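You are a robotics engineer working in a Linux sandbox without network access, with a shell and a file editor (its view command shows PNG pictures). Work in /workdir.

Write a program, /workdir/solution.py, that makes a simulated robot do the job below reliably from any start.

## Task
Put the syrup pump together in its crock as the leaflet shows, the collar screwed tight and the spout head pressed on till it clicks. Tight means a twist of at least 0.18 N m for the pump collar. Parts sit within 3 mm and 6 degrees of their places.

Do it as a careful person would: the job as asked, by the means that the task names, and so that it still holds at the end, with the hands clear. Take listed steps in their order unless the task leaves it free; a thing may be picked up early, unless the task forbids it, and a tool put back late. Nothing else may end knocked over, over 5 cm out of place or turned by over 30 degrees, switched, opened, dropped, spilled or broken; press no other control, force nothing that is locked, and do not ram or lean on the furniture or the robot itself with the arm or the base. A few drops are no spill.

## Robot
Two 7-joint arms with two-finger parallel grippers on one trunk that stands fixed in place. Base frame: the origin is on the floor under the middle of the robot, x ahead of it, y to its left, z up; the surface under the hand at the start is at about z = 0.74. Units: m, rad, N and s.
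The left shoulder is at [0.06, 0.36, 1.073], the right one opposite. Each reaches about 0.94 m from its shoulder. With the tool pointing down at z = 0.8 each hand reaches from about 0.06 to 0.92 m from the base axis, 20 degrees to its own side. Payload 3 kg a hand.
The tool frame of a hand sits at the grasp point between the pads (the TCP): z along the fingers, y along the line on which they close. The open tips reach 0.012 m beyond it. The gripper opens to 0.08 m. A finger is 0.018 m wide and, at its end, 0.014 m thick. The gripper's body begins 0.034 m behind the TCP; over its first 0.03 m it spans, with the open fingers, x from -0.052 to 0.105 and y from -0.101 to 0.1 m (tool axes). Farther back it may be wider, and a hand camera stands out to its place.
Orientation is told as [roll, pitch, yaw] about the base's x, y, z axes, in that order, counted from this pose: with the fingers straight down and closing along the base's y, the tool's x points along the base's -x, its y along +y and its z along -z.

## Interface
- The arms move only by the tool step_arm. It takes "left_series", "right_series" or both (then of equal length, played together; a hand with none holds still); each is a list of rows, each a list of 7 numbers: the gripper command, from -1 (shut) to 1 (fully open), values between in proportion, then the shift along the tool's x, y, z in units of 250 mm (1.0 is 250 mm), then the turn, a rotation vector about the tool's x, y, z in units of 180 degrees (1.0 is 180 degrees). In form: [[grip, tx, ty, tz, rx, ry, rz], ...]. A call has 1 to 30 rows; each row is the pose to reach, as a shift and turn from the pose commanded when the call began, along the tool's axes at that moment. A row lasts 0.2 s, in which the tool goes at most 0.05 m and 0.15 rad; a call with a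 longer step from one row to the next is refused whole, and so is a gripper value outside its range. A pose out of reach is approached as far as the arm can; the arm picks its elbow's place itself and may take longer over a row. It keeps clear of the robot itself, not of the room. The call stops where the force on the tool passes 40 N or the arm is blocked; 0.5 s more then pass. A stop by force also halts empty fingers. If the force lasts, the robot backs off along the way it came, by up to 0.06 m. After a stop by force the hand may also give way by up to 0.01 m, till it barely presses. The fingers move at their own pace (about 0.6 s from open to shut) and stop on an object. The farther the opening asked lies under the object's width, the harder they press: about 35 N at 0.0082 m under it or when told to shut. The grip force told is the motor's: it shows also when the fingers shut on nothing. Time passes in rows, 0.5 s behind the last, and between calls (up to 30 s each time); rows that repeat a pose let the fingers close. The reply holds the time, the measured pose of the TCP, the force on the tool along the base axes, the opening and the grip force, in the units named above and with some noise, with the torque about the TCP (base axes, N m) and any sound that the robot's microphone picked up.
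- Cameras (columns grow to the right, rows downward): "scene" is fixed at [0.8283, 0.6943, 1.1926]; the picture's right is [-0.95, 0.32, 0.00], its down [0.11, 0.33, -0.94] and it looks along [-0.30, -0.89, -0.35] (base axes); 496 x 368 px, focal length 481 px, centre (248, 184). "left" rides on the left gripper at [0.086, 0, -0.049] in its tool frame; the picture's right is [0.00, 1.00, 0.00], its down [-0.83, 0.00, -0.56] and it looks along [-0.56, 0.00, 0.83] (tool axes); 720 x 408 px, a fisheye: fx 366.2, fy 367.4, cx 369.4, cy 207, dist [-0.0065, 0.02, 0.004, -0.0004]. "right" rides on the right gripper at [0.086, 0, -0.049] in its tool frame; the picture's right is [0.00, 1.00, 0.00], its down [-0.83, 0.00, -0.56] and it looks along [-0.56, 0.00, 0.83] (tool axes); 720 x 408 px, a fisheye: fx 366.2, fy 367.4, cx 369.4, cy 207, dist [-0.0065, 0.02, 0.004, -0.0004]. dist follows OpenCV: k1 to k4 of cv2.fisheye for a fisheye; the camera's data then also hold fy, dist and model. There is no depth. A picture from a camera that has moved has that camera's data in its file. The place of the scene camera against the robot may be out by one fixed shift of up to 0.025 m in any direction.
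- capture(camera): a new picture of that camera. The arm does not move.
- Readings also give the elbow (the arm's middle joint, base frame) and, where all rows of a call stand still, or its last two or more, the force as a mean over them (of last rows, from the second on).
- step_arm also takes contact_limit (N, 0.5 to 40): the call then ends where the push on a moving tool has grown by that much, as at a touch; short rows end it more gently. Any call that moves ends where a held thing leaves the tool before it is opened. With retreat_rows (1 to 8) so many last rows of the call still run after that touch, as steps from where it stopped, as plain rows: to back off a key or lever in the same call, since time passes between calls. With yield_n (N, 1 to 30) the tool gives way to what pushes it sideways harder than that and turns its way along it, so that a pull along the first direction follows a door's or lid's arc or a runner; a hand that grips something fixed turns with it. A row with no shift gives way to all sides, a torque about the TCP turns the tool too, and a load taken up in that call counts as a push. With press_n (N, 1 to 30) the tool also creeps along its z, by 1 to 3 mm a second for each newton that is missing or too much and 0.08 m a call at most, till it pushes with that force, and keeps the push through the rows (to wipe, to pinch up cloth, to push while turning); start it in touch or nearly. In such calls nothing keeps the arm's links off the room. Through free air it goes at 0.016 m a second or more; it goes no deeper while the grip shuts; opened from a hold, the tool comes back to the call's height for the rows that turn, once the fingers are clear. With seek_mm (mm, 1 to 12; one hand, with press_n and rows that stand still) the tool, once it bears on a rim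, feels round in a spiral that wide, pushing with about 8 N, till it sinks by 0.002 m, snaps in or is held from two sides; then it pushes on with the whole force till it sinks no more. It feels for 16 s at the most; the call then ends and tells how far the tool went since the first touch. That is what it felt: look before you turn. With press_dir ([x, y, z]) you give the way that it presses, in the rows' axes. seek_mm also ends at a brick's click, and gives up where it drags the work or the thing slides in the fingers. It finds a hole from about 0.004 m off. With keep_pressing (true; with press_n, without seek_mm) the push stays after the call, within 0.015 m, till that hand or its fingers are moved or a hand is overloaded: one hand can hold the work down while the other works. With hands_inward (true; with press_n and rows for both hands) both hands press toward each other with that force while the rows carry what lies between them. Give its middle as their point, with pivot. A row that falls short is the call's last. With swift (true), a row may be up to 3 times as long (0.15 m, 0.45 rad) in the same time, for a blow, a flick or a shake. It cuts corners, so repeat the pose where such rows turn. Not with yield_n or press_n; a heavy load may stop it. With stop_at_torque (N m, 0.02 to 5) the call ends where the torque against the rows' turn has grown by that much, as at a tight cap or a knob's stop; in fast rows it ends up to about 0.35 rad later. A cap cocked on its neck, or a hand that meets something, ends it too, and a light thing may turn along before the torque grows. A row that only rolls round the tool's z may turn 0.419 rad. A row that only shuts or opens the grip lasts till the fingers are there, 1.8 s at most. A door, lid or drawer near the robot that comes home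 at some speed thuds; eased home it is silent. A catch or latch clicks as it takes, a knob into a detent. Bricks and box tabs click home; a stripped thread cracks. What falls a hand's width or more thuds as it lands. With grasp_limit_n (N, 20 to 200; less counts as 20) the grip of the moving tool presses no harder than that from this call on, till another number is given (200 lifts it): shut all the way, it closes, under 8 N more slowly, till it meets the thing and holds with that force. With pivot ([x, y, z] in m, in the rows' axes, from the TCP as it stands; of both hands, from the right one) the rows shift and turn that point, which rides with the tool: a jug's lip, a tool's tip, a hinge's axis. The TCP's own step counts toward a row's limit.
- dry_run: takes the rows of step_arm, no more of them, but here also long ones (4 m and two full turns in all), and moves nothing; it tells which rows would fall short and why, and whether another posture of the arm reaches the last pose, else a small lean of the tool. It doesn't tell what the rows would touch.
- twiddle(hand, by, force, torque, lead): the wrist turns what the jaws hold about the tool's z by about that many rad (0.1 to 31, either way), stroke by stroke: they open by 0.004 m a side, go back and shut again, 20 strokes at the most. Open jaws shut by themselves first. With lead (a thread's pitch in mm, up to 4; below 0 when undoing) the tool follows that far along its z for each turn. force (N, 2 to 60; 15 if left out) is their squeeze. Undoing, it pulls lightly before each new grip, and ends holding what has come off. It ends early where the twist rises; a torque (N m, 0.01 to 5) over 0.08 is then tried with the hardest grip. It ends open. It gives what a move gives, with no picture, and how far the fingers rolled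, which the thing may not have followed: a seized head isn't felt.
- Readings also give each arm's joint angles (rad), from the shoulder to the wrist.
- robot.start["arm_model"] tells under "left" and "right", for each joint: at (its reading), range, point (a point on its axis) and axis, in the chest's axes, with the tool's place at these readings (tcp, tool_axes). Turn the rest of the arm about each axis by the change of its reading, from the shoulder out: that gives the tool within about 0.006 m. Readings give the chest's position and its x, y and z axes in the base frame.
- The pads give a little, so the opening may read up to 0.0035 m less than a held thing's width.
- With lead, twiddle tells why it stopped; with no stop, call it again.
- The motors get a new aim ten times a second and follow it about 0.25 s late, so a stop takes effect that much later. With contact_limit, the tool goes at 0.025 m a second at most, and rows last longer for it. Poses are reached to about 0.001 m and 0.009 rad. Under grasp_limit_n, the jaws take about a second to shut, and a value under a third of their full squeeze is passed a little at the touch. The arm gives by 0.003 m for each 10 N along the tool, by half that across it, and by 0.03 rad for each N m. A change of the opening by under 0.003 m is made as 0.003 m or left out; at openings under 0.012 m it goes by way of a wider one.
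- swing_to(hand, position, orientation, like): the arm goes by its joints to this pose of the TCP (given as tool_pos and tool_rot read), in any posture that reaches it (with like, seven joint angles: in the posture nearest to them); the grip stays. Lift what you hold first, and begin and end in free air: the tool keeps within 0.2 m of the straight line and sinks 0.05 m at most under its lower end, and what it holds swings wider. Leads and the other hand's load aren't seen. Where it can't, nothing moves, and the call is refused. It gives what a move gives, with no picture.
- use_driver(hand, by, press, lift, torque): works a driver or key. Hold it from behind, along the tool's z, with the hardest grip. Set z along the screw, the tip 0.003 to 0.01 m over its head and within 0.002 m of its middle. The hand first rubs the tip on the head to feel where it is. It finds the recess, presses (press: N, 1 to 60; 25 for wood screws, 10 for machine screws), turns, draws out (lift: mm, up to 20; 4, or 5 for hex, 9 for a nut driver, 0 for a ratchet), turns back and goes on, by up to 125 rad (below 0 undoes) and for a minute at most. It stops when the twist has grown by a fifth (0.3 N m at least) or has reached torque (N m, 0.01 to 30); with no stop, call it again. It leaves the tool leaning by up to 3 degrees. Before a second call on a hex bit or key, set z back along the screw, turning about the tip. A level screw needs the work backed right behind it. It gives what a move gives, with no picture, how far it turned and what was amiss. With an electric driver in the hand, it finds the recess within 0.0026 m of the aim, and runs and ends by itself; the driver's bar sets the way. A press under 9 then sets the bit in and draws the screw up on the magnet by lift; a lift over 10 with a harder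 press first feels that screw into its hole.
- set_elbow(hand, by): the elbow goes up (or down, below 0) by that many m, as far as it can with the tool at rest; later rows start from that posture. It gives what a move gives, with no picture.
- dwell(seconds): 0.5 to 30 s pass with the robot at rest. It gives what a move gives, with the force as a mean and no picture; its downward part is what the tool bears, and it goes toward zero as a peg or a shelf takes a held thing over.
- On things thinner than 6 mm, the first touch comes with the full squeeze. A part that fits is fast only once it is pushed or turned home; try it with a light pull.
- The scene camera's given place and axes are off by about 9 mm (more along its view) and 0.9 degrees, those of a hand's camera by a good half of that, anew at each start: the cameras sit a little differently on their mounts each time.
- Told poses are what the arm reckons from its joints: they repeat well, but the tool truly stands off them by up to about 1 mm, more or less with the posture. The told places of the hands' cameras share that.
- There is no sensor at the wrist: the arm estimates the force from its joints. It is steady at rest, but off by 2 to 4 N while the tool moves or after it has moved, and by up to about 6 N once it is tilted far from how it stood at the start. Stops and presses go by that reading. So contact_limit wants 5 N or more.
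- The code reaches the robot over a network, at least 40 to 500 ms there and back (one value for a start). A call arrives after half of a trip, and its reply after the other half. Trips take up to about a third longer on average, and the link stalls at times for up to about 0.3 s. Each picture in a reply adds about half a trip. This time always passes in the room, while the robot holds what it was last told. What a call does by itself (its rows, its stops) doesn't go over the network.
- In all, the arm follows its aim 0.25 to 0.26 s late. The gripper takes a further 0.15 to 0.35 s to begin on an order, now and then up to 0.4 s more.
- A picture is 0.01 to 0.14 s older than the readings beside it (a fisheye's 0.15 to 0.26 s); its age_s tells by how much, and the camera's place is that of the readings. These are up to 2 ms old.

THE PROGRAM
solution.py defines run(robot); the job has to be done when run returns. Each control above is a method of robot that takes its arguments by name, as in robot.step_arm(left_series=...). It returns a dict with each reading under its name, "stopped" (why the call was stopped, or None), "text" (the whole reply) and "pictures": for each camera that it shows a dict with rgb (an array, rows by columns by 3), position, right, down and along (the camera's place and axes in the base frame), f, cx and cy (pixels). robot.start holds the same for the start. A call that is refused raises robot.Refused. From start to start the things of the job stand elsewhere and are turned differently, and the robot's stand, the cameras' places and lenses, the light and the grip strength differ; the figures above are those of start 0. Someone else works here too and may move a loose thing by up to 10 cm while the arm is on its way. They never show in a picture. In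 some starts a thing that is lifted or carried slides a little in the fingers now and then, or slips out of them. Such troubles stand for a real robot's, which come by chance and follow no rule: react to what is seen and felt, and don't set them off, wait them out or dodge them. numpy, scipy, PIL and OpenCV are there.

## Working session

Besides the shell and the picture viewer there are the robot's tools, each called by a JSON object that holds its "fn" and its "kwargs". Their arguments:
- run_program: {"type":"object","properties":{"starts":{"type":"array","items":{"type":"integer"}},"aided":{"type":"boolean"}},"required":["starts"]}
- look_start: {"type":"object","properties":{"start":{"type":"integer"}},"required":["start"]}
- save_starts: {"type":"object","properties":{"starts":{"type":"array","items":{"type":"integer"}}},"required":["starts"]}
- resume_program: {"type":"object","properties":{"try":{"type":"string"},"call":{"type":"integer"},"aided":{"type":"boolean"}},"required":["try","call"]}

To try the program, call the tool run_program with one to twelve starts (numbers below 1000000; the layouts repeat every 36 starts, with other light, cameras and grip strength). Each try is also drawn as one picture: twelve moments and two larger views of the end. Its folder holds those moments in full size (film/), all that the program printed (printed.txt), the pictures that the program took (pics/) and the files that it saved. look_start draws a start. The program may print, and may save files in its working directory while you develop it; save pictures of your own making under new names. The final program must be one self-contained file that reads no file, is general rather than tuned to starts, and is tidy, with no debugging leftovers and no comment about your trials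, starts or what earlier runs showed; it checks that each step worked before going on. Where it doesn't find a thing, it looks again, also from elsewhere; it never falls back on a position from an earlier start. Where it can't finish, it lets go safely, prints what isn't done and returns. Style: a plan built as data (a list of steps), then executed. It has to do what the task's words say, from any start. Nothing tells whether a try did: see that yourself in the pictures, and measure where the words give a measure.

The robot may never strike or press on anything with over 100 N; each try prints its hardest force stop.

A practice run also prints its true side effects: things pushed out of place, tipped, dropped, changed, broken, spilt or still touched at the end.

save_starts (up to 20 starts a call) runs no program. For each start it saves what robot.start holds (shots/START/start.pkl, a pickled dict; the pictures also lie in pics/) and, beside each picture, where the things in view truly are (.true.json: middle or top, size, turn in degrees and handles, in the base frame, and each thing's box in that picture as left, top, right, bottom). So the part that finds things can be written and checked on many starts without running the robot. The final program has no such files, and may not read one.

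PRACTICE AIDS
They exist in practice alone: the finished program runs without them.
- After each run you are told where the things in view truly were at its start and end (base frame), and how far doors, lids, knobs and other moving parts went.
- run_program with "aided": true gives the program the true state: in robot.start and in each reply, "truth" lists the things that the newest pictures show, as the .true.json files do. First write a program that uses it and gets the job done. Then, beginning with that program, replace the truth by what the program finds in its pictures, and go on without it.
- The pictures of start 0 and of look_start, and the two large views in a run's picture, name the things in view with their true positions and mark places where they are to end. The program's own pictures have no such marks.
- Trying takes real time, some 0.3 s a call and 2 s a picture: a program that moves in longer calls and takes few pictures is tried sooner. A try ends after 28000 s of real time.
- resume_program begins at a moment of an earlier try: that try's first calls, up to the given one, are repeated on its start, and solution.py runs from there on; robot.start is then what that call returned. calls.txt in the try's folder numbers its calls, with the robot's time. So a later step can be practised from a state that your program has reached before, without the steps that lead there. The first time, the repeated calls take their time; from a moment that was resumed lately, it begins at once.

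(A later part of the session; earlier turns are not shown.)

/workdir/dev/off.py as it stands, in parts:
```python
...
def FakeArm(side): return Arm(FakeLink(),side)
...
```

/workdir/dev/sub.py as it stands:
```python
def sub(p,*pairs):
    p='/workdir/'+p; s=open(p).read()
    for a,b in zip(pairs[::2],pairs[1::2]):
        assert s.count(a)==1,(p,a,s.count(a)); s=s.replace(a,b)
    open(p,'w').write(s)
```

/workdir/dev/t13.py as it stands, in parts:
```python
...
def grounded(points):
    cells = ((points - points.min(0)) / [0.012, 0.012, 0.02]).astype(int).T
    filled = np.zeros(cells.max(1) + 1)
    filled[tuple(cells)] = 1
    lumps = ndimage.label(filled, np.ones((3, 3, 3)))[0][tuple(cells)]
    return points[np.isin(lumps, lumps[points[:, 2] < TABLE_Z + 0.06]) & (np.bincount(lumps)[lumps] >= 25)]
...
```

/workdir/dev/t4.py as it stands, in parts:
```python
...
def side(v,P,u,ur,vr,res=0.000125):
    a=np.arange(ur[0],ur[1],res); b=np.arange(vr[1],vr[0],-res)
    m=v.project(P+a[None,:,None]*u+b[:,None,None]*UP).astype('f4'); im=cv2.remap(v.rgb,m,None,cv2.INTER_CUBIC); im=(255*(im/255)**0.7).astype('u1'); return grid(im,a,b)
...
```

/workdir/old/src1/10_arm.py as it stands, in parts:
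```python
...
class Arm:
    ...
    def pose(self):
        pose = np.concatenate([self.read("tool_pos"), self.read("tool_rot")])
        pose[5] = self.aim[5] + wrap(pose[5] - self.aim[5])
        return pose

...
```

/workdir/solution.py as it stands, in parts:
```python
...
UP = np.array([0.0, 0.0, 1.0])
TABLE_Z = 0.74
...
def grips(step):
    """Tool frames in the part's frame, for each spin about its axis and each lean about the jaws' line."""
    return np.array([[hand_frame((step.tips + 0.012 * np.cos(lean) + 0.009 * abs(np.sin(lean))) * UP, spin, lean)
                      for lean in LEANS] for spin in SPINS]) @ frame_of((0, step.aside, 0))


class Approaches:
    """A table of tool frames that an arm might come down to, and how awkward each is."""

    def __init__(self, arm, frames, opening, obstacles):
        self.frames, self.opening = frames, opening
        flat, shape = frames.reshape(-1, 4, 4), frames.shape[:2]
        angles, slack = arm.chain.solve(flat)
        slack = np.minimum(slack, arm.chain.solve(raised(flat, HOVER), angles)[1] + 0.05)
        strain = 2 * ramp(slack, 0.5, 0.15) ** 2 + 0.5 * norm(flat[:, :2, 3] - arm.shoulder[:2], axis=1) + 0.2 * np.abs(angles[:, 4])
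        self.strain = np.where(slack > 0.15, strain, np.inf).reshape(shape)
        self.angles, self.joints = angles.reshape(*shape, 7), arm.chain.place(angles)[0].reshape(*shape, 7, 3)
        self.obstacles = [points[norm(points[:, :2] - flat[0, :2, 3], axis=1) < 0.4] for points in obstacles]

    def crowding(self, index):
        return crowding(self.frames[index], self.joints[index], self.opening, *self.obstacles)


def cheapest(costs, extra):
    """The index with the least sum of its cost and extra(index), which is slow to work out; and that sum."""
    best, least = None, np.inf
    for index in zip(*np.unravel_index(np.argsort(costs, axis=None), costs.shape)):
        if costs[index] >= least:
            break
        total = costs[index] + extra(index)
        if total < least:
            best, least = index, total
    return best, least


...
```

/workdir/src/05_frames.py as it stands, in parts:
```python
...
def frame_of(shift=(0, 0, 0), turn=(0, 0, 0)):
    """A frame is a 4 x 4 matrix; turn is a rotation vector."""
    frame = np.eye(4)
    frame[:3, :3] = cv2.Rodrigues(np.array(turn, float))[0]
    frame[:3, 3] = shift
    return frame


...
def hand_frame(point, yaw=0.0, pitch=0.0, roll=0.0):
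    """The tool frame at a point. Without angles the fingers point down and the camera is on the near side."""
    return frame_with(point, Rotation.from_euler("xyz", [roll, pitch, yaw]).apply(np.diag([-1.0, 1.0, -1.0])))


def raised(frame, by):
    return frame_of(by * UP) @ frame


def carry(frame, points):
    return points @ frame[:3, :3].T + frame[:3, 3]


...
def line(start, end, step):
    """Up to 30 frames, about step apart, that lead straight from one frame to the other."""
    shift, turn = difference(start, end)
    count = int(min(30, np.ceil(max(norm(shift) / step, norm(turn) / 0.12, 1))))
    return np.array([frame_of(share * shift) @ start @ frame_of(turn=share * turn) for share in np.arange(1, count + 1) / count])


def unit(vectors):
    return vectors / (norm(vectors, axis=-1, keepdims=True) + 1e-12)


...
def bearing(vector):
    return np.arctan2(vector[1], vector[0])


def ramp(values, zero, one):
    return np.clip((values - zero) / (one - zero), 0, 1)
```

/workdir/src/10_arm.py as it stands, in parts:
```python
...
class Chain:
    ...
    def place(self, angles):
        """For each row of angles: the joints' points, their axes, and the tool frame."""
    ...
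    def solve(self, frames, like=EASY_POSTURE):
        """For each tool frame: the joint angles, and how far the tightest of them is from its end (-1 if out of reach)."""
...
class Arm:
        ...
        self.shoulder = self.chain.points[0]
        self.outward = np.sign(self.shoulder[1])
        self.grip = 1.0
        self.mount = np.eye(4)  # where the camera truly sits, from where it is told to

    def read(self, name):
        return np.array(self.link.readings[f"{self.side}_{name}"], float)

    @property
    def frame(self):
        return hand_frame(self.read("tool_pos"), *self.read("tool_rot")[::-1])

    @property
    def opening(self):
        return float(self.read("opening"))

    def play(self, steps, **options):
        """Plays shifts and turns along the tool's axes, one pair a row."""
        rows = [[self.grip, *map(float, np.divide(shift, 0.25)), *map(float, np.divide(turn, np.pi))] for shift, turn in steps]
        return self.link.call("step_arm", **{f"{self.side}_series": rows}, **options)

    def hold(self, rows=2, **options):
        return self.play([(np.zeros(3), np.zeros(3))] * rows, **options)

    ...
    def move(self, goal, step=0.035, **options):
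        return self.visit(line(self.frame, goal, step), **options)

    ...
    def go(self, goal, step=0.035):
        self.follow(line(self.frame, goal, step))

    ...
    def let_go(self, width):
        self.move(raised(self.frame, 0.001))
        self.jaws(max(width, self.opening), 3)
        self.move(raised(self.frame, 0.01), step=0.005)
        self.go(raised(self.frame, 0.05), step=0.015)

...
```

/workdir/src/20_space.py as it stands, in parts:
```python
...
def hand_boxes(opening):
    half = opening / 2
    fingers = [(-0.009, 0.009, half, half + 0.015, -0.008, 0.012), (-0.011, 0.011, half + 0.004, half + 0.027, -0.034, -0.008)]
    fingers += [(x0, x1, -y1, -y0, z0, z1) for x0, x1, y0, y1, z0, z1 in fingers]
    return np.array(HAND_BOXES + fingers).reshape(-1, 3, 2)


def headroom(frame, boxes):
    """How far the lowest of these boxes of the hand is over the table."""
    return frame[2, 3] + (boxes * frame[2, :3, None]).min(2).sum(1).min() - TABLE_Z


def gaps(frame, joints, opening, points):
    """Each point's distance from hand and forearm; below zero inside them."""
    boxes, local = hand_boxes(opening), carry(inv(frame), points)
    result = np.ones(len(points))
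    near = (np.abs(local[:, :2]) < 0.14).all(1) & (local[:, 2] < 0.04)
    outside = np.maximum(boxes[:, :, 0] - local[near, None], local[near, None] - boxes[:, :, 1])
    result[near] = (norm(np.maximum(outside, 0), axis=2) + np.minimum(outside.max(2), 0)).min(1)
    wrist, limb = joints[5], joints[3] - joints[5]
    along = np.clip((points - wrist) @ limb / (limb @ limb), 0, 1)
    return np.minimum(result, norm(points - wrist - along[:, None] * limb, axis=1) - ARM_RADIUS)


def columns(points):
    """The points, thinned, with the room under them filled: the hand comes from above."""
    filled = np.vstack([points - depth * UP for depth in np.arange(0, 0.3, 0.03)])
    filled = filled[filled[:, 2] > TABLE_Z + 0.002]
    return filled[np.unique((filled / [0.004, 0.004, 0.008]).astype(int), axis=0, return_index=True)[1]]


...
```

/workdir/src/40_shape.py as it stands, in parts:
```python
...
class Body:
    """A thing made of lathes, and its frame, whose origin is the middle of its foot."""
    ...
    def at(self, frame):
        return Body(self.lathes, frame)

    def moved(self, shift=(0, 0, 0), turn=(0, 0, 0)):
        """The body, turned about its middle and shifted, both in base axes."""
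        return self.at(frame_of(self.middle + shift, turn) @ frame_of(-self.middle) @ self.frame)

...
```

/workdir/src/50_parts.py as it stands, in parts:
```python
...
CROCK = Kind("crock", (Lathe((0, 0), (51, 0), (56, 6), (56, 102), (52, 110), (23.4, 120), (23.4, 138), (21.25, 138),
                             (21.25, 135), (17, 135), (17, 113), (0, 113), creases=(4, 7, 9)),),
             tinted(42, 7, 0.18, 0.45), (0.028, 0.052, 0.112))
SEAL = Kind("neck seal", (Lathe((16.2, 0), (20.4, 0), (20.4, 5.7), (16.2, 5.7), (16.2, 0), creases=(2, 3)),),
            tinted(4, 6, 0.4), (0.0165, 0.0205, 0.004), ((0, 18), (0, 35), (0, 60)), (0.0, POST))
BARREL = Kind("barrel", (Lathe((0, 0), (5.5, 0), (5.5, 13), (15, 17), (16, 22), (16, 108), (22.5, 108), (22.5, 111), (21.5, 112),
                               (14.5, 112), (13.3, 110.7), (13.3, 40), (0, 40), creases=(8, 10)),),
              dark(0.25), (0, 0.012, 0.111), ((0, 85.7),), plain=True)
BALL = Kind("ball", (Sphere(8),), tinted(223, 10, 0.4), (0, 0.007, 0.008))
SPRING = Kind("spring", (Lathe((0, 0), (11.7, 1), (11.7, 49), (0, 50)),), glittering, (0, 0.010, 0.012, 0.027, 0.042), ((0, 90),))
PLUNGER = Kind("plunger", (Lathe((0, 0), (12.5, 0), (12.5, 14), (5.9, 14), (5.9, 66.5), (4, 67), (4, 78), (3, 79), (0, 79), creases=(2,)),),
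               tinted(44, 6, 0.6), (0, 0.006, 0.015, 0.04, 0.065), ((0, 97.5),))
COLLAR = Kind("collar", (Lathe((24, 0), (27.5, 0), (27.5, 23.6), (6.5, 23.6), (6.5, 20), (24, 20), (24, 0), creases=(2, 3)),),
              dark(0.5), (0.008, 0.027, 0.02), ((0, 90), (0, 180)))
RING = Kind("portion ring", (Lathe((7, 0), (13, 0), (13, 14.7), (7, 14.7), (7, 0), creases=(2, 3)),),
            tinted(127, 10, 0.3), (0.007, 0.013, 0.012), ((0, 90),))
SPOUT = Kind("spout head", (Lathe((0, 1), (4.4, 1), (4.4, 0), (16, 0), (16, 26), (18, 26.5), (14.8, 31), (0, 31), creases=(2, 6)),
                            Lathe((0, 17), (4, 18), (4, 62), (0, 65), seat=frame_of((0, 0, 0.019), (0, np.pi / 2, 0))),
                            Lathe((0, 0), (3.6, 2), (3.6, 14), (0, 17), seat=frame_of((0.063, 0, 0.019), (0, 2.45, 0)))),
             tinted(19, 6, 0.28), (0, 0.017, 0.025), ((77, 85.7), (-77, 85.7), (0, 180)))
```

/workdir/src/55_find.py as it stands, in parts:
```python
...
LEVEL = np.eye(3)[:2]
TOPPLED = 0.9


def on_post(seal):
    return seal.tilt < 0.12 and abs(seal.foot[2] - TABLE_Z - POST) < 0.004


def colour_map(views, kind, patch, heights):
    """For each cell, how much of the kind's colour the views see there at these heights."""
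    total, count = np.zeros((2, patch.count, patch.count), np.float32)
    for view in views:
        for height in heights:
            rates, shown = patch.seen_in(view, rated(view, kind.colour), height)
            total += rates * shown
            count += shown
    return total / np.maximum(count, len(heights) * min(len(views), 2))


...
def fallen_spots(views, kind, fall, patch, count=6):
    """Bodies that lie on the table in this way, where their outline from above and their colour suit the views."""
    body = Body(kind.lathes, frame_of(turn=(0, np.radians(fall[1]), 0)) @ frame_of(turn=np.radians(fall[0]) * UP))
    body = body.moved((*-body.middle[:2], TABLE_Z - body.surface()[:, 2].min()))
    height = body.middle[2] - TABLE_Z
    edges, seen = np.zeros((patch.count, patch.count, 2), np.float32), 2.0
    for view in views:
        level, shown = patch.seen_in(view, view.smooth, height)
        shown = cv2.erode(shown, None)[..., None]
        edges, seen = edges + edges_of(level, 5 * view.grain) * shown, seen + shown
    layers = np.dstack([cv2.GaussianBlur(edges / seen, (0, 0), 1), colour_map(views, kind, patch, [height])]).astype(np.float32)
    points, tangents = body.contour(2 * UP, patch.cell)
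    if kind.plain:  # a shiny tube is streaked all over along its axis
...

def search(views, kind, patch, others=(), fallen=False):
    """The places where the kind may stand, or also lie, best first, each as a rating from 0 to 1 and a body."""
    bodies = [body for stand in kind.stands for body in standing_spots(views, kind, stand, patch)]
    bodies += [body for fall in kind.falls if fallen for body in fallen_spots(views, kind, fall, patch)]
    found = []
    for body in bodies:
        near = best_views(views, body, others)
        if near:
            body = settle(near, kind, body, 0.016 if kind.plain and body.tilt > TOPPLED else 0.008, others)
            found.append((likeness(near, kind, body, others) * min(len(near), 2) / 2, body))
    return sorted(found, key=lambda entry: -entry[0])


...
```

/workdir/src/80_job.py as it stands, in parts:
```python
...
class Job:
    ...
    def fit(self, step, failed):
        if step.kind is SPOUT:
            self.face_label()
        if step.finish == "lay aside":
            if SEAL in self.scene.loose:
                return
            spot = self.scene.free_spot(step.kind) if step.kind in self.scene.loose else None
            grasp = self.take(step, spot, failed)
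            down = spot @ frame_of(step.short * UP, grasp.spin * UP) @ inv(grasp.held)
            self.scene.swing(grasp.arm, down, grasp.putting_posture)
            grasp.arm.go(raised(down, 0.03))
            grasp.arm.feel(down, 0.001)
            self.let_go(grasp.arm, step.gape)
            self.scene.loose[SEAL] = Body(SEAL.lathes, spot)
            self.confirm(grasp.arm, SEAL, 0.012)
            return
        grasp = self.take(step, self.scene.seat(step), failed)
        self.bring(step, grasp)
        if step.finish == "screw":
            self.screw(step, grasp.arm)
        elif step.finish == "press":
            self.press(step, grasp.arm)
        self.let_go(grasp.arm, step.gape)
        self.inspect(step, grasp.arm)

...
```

```bash
cd /workdir && cp -r src src_bak1 && cat > src/60_plan.py <<'E'
# ---------------------------------------------------------------- the plan


@dataclass(frozen=True)
class Step:
    """How one part is fitted. Heights and widths are in m."""
    kind: Kind
    finish: str  # "set down", "push home", "drop in", "screw tight", "click on" or "lay aside"
    tips: float  # the fingertips' height over the part's foot
    gape: float  # the jaws' opening around the part
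    widths: tuple  # the least and the most that they are open when they hold it
    seat: float = 0.0  # the part's foot over the crock's, when it is home
    short: float = 0.001  # how far over its seat the part is when the hand has lowered it
    guide: Kind = CROCK  # the thing on whose axis it goes
    aside: float = 0.0  # how far from the part's axis the jaws close
    squeeze: float = 40.0  # in N


PLAN = [
    Step(SEAL, "set down", tips=0.002, gape=0.016, widths=(0.002, 0.008), seat=0.135, aside=0.0175),
    Step(BARREL, "push home", tips=0.1035, gape=0.066, widths=(0.041, 0.047), seat=0.0335, short=0.0015),
    Step(BALL, "drop in", tips=0.0025, gape=0.032, widths=(0.011, 0.018), seat=0.055, short=0.091, guide=BARREL),
    Step(SPRING, "drop in", tips=0.038, gape=0.042, widths=(0.02, 0.026), seat=0.06, short=0.05, guide=BARREL),
    Step(PLUNGER, "set down", tips=0.046, gape=0.036, widths=(0.009, 0.014), seat=0.11, guide=BARREL),
    Step(COLLAR, "screw tight", tips=0.0175, gape=0.076, widths=(0.05, 0.057), seat=0.1274, short=0.009),
    Step(RING, "set down", tips=0.003, gape=0.044, widths=(0.022, 0.028), seat=0.151, short=0.0),
    Step(SPOUT, "click on", tips=0.0105, gape=0.056, widths=(0.03, 0.038), seat=0.177, short=0.0087),
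]

# The post fills the seal, so the seal is squeezed off it and laid on the table, to be taken by its wall from there.
OFF_POST = Step(SEAL, "lay aside", tips=0.0013, gape=0.058, widths=(0.003, 0.024), squeeze=20.0)
E
cat > src/65_grasp.py <<'E'
# ---------------------------------------------------------------- choosing a grasp

SPINS = np.array([frame_of(turn=angle * UP) for angle in np.arange(48) * np.pi / 24])
LEANS = np.arange(-9, 12) * 0.1
EITHER_WAY = np.array([0, np.pi])
HOVER = 0.09


@dataclass
class Ways:
    """The ways to move a part: from any of its starts, with any of the grips, to any of the ends."""
    step: Step
    starts: np.ndarray  # frames of the part that all look alike
    grips: np.ndarray  # tool frames in the part's frame
    ends: np.ndarray
    costs: object = 0.0  # of the grips


def grips(step, spins=(0.0,)):
    """Tool frames in the part's frame, for each spin about its axis and each lean about the jaws' line."""
    return np.array([hand_frame((step.tips + 0.012 * np.cos(lean) + 0.009 * abs(np.sin(lean))) * UP, spin, lean)
                     for spin in spins for lean in LEANS]) @ frame_of((0, step.aside, 0))


def alike(step, body):
    return body.frame[None] if step.kind is SPOUT else body.frame @ SPINS


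def ways_upright(step, body, ends):
    """The ways to stand a part up that stands or lies on its side."""
    if body.tilt > TOPPLED:
        level = body.frame @ grips(step, bearing(body.frame[2]) + EITHER_WAY)
        level, lifts = level[level[:, 2, 2] < -0.4], np.arange(0, 0.011, 0.002)
        held = np.vstack([inv(body.frame) @ raised(level, lift) for lift in lifts])
        return Ways(step, body.frame[None], held, ends, np.repeat(150 * lifts, len(level)))
    if step.kind is SPOUT:  # its tube shows best when it points to the camera
        spins = np.add.outer(EITHER_WAY, np.linspace(-0.65, 0.65, 11)).ravel()
        costs = np.repeat(np.sin(spins) ** 2 + 0.3 * (np.cos(spins) > 0), len(LEANS))
        return Ways(step, body.frame[None], grips(step, spins), ends, costs)
    return Ways(step, body.frame @ SPINS, grips(step), ends)


def ways_aside(step, body, spot, failures):
    """The ways to lay a part down at the spot so that it is nearer to upright, or None if it can be fitted as it is."""
    kind, step = step.kind, replace(step, finish="lay aside")

    def ends(*bodies, gap=0.001):
        return np.vstack([frame_of((*spot[:2], gap)) @ SPINS @ grounded(body).frame for body in bodies])

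    if kind is SEAL and on_post(body):
        return ways_upright(replace(OFF_POST, tips=OFF_POST.tips + 0.0005 * failures), body, ends(body))
    if kind is SEAL and body.tilt > 0.15:
        top = carry(body.frame, 0.018 * unit(body.frame[2, :3] * [1, 1, 0]) + 0.0057 * UP)
        step = replace(step, tips=-0.0045, gape=0.022, aside=0.0)
        held = inv(body.frame) @ frame_of(top) @ grips(step, bearing(top - body.middle) + np.pi / 2 + EITHER_WAY)
        return Ways(step, body.frame[None], held, ends(body))
    if body.tilt > UPSIDE_DOWN:
        lying = [fallen(kind, fall) for fall in kind.falls if fall[1] < 180]
        spins = np.add.outer([-bearing(pose.frame[2]) for pose in lying], EITHER_WAY).ravel()
        held = frame_of(0.012 * UP, (np.pi, 0, 0)) @ grips(replace(step, tips=0.0), spins)
        return Ways(step, alike(step, body), held, ends(*lying, gap=0.002))
    if kind is SPOUT and body.tilt > TOPPLED:
        return ways_upright(replace(step, tips=-0.004), body, ends(body.at(np.eye(4)), gap=0.0055))
    return None


class Approaches:
    """A table of tool frames that an arm might come down to, and how awkward each is."""

    def __init__(self, arm, step, frames, obstacles):
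        self.frames, self.opening = frames, step.gape
        flat, shape = frames.reshape(-1, 4, 4), frames.shape[:2]
        angles, slack = arm.chain.solve(flat)
        slack = np.minimum(slack, arm.chain.solve(raised(flat, HOVER), angles)[1] + 0.05)
        lean = np.arccos(np.clip(-flat[:, 2, 2], -1, 1))
        strain = 2 * ramp(slack, 0.5, 0.15) ** 2 + 0.5 * norm(flat[:, :2, 3] - arm.shoulder[:2], axis=1) + 0.2 * np.abs(angles[:, 4])
        strain += (lean + lean ** 2) * (1.2 if step.kind in (SEAL, COLLAR, SPOUT) else 0.4)
        self.strain = np.where((slack > 0.15) & (headroom(flat, hand_boxes(step.gape)) > 0.0005), strain, np.inf).reshape(shape)
        self.angles, self.joints = angles.reshape(*shape, 7), arm.chain.place(angles)[0].reshape(*shape, 7, 3)
        self.obstacles = [points[norm(points[:, :2] - flat[0, :2, 3], axis=1) < 0.4] for points in obstacles]

    def crowding(self, index):
        return crowding(self.frames[index], self.joints[index], self.opening, *self.obstacles)


def cheapest(costs, extra):
    """The index with the least sum of its cost and extra(index), which is slow to work out; and that sum."""
    best, least = None, np.inf
    for index in zip(*np.unravel_index(np.argsort(costs, axis=None), costs.shape)):
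        if costs[index] >= least:
            break
        total = costs[index] + extra(index)
        if total < least:
            best, least = index, total
    return best, least


@dataclass
class Grasp:
    cost: float
    step: Step
    arm: Arm
    start: np.ndarray  # the part's frame before and after the move
    end: np.ndarray
    held: np.ndarray  # the part's frame in the tool frame
    taking_posture: np.ndarray
    putting_posture: np.ndarray


def best_grasp(arm, ways, obstacles, failed):
    """The arm's least awkward way to move the part, unlike the tool frames that failed; None if it has none."""
    step = ways.step
    surface = Body(step.kind.lathes, np.eye(4)).surface()
    clear = np.array([hand_gaps(grip, step.gape, surface).min() > 0.002 for grip in ways.grips])
    take, put = (Approaches(arm, step, frames[:, None] @ ways.grips, obstacles) for frames in (ways.starts, ways.ends))
    costs = take.strain + np.where(clear, ways.costs, np.inf)
    for frame in failed:
        costs = costs + 4 * ramp(norm((take.frames - frame) * [1, 1, 1, 20], axis=(2, 3)), 0.8, 0.2)

    @lru_cache(None)
    def best_put(grip):
        return cheapest(put.strain[:, grip], lambda end: put.crowding((*end, grip)))

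    least = put.strain.min(0)
    taking, cost = cheapest(costs + least, lambda index: take.crowding(index) + best_put(index[1])[1] - least[index[1]])
    if taking is None:
        return None
    (start, grip), (end,) = taking, best_put(taking[1])[0]
    return Grasp(cost, step, arm, ways.starts[start], ways.ends[end], inv(ways.grips[grip]), take.angles[taking], put.angles[end, grip])
E
python3 - <<'E'
exec(open('/workdir/dev/sub.py').read())
sub('src/20_space.py','''def headroom(frame, boxes):
    """How far the lowest of these boxes of the hand is over the table."""
    return frame[2, 3] + (boxes * frame[2, :3, None]).min(2).sum(1).min() - TABLE_Z


def gaps(frame, joints, opening, points):
    """Each point's distance from hand and forearm; below zero inside them."""
''','''def headroom(frames, boxes):
    """How far the lowest of these boxes of the hand is over the table."""
    return frames[..., 2, 3] + (boxes * frames[..., None, 2, :3, None]).min(-1).sum(-1).min(-1) - TABLE_Z


def hand_gaps(frame, opening, points):
    """Each point's distance from the hand; below zero inside it."""
''','''    wrist, limb = joints[5], joints[3] - joints[5]
    along = np.clip((points - wrist) @ limb / (limb @ limb), 0, 1)
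    return np.minimum(result, norm''','''    return result


def gaps(frame, joints, opening, points):
    """Each point's distance from hand and forearm."""
    wrist, limb = joints[5], joints[3] - joints[5]
    along = np.clip((points - wrist) @ limb / (limb @ limb), 0, 1)
    return np.minimum(hand_gaps(frame, opening, points), norm''')
sub('src/55_find.py','''TOPPLED = 0.9

''','''TOPPLED, UPSIDE_DOWN = 0.9, 2.4

''','''def colour_map(''','''def grounded(body):
    """The body as it is turned, on the table at the origin."""
    return body.moved((*-body.middle[:2], TABLE_Z - body.surface()[:, 2].min()))


def fallen(kind, fall):
    return grounded(Body(kind.lathes, frame_of(turn=(0, np.radians(fall[1]), 0)) @ frame_of(turn=np.radians(fall[0]) * UP)))


def colour_map(''','''    body = Body(kind.lathes, frame_of(turn=(0, np.radians(fall[1]), 0)) @ frame_of(turn=np.radians(fall[0]) * UP))
    body = body.moved((*-body.middle[:2], TABLE_Z - body.surface()[:, 2].min()))
''','''    body = fallen(kind, fall)
''','others=(), fallen=False):','others=(), or_fallen=False):','if fallen for body','if or_fallen for body')
sub('src/40_shape.py','''    @property
    def middle(self):
        return carry(self.frame, self.lathes[0].profile[:, 1].max() / 2 * UP)
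''','''    @property
    def top(self):
        return carry(self.frame, self.lathes[0].profile[:, 1].max() * UP)

    @property
    def middle(self):
        return (self.foot + self.top) / 2
''')
sub('src/10_arm.py','''        self.move(raised(self.frame, 0.01), step=0.005)
        self.go(raised(self.frame, 0.05), step=0.015)''','''        self.move(self.frame @ frame_of(-0.015 * UP), step=0.005)
        self.go(raised(self.frame, 0.045), step=0.015)''')
E
cat > dev/g1.py <<'E'
exec(open('/workdir/dev/off.py').read())
arms=[FakeArm(h) for h in('left','right')]
crock=Body(CROCK.lathes,frame_of((0.6,-0.05,0.74),(0,0,2.0))); obst=(columns(crock.surface()),np.zeros((0,3)))
rng=np.random.default_rng(0)
for step in PLAN:
    k=step.kind
    for fall in ((0,0),)+k.falls:
        out=[]; t0=time.time()
        for i in range(5):
            a=rng.uniform(0,6.28); P=crock.foot+rng.uniform(0.14,0.28)*np.array([np.cos(a),np.sin(a),0]); b=fallen(k,fall).moved(P*[1,1,0],rng.uniform(0,6.28)*UP)
            seat=raised(crock.frame@frame_of(step.seat*UP),step.short)
            w=ways_aside(step,b,np.array([0.5,0.15,0.74]),0) or ways_upright(step,b,alike(step,b.at(seat)))
            G=[g for g in (best_grasp(arm,w,obst,[]) for arm in arms) if g]
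            if not G: out.append(f'none@{P[0]:.2f}'); continue
            g=min(G,key=lambda g:g.cost); T=g.start@inv(g.held); U=g.end@inv(g.held)
            out.append(f"{g.arm.side[0]}{g.cost:.1f} {np.degrees(np.arccos(min(1,-T[2,2]))):.0f}/{np.degrees(np.arccos(min(1,-U[2,2]))):.0f} off{norm(inv(g.held)[:2,3])*1e3:.0f}")
        print(k.name,fall,w.step.finish,f'{(time.time()-t0)/5:.1f}s |',' | '.join(out))
E
python3 dev/g1.py
```

```text
neck seal (0, 0) set down 0.7s | r1.0 0/0 off18 | r3.4 29/29 off18 | l1.1 0/0 off18 | r1.2 0/0 off18 | r1.1 0/0 off18
neck seal (0, 18) lay aside 0.4s | l0.6 0/0 off20 | l0.5 0/0 off20 | l0.6 0/0 off20 | l0.6 0/0 off20 | r3.9 34/34 off21
neck seal (0, 35) lay aside 0.4s | r0.6 0/0 off22 | r0.6 0/0 off22 | l0.5 0/0 off22 | l0.5 0/0 off22 | r0.6 0/0 off22
neck seal (0, 60) lay aside 0.4s | r0.7 0/0 off24 | l1.3 11/11 off26 | l0.5 0/0 off24 | l0.5 0/0 off24 | r0.6 0/0 off24
barrel (0, 0) push home 0.5s | l0.7 0/0 off0 | r0.7 0/0 off0 | l0.7 0/0 off0 | l0.8 0/0 off0 | r0.6 0/0 off0
barrel (0, 85.7) push home 0.9s | r2.0 28/57 off0 | r2.0 46/40 off0 | l1.9 46/40 off0 | l1.9 46/40 off0 | r2.0 46/40 off0
ball (0, 0) drop in 0.4s | r1.0 11/11 off0 | r0.7 0/0 off0 | l0.8 0/0 off0 | r0.7 0/0 off0 | r0.7 0/0 off0
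spring (0, 0) drop in 0.4s | r0.7 0/0 off0 | l1.3 23/23 off0 | r1.3 23/23 off0 | r0.7 0/0 off0 | l1.1 17/17 off0
spring (0, 90) drop in 0.8s | l3.2 27/63 off4 | r4.8 50/40 off4 | none@0.73 | l2.9 38/52 off4 | r3.7 38/52 off6
plunger (0, 0) set down 0.4s | r0.6 0/0 off0 | r0.7 0/0 off0 | l0.7 0/0 off0 | r0.6 0/0 off0 | r0.6 0/0 off0
plunger (0, 97.5) set down 0.5s | none@0.79 | r4.0 46/52 off10 | none@0.75 | l6.3 34/63 off10 | l3.7 46/52 off10
collar (0, 0) screw tight 0.4s | l0.6 0/0 off0 | r0.7 0/0 off0 | r0.8 0/0 off0 | r0.7 0/0 off0 | r1.7 17/17 off0
collar (0, 90) screw tight 0.7s | none@0.71 | r4.1 44/46 off0 | l4.6 50/40 off0 | l4.4 44/46 off0 | r109.3 27/63 off6
collar (0, 180) lay aside 1.0s | l4.4 52/38 off0 | r4.6 34/56 off0 | l4.2 34/56 off0 | l4.2 34/56 off0 | l4.3 34/56 off0
portion ring (0, 0) set down 0.4s | l0.7 0/0 off0 | r0.6 0/0 off0 | r0.7 0/0 off0 | r0.6 0/0 off0 | r0.7 0/0 off0
portion ring (0, 90) set down 0.6s | r2.6 38/52 off4 | r2.7 38/52 off4 | l2.5 38/52 off4 | l3.0 27/63 off4 | r2.5 38/52 off4
spout head (0, 0) click on 0.7s | l0.9 0/0 off0 | r0.6 0/0 off0 | l0.7 0/0 off0 | r0.7 0/0 off0 | r2.5 23/23 off0
spout head (77, 85.7) lay aside 0.9s | l5.4 57/29 off8 | r5.6 57/29 off8 | l5.6 57/29 off8 | l5.7 57/29 off8 | none@0.75
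spout head (-77, 85.7) lay aside 0.9s | r5.6 57/29 off8 | r5.5 57/29 off8 | r6.9 34/52 off8 | r5.9 57/29 off8 | none@0.78
spout head (0, 180) lay aside 1.5s | r5.1 63/31 off0 | l5.2 63/31 off0 | l5.9 40/54 off0 | r5.2 63/31 off0 | r5.6 63/31 off0
```

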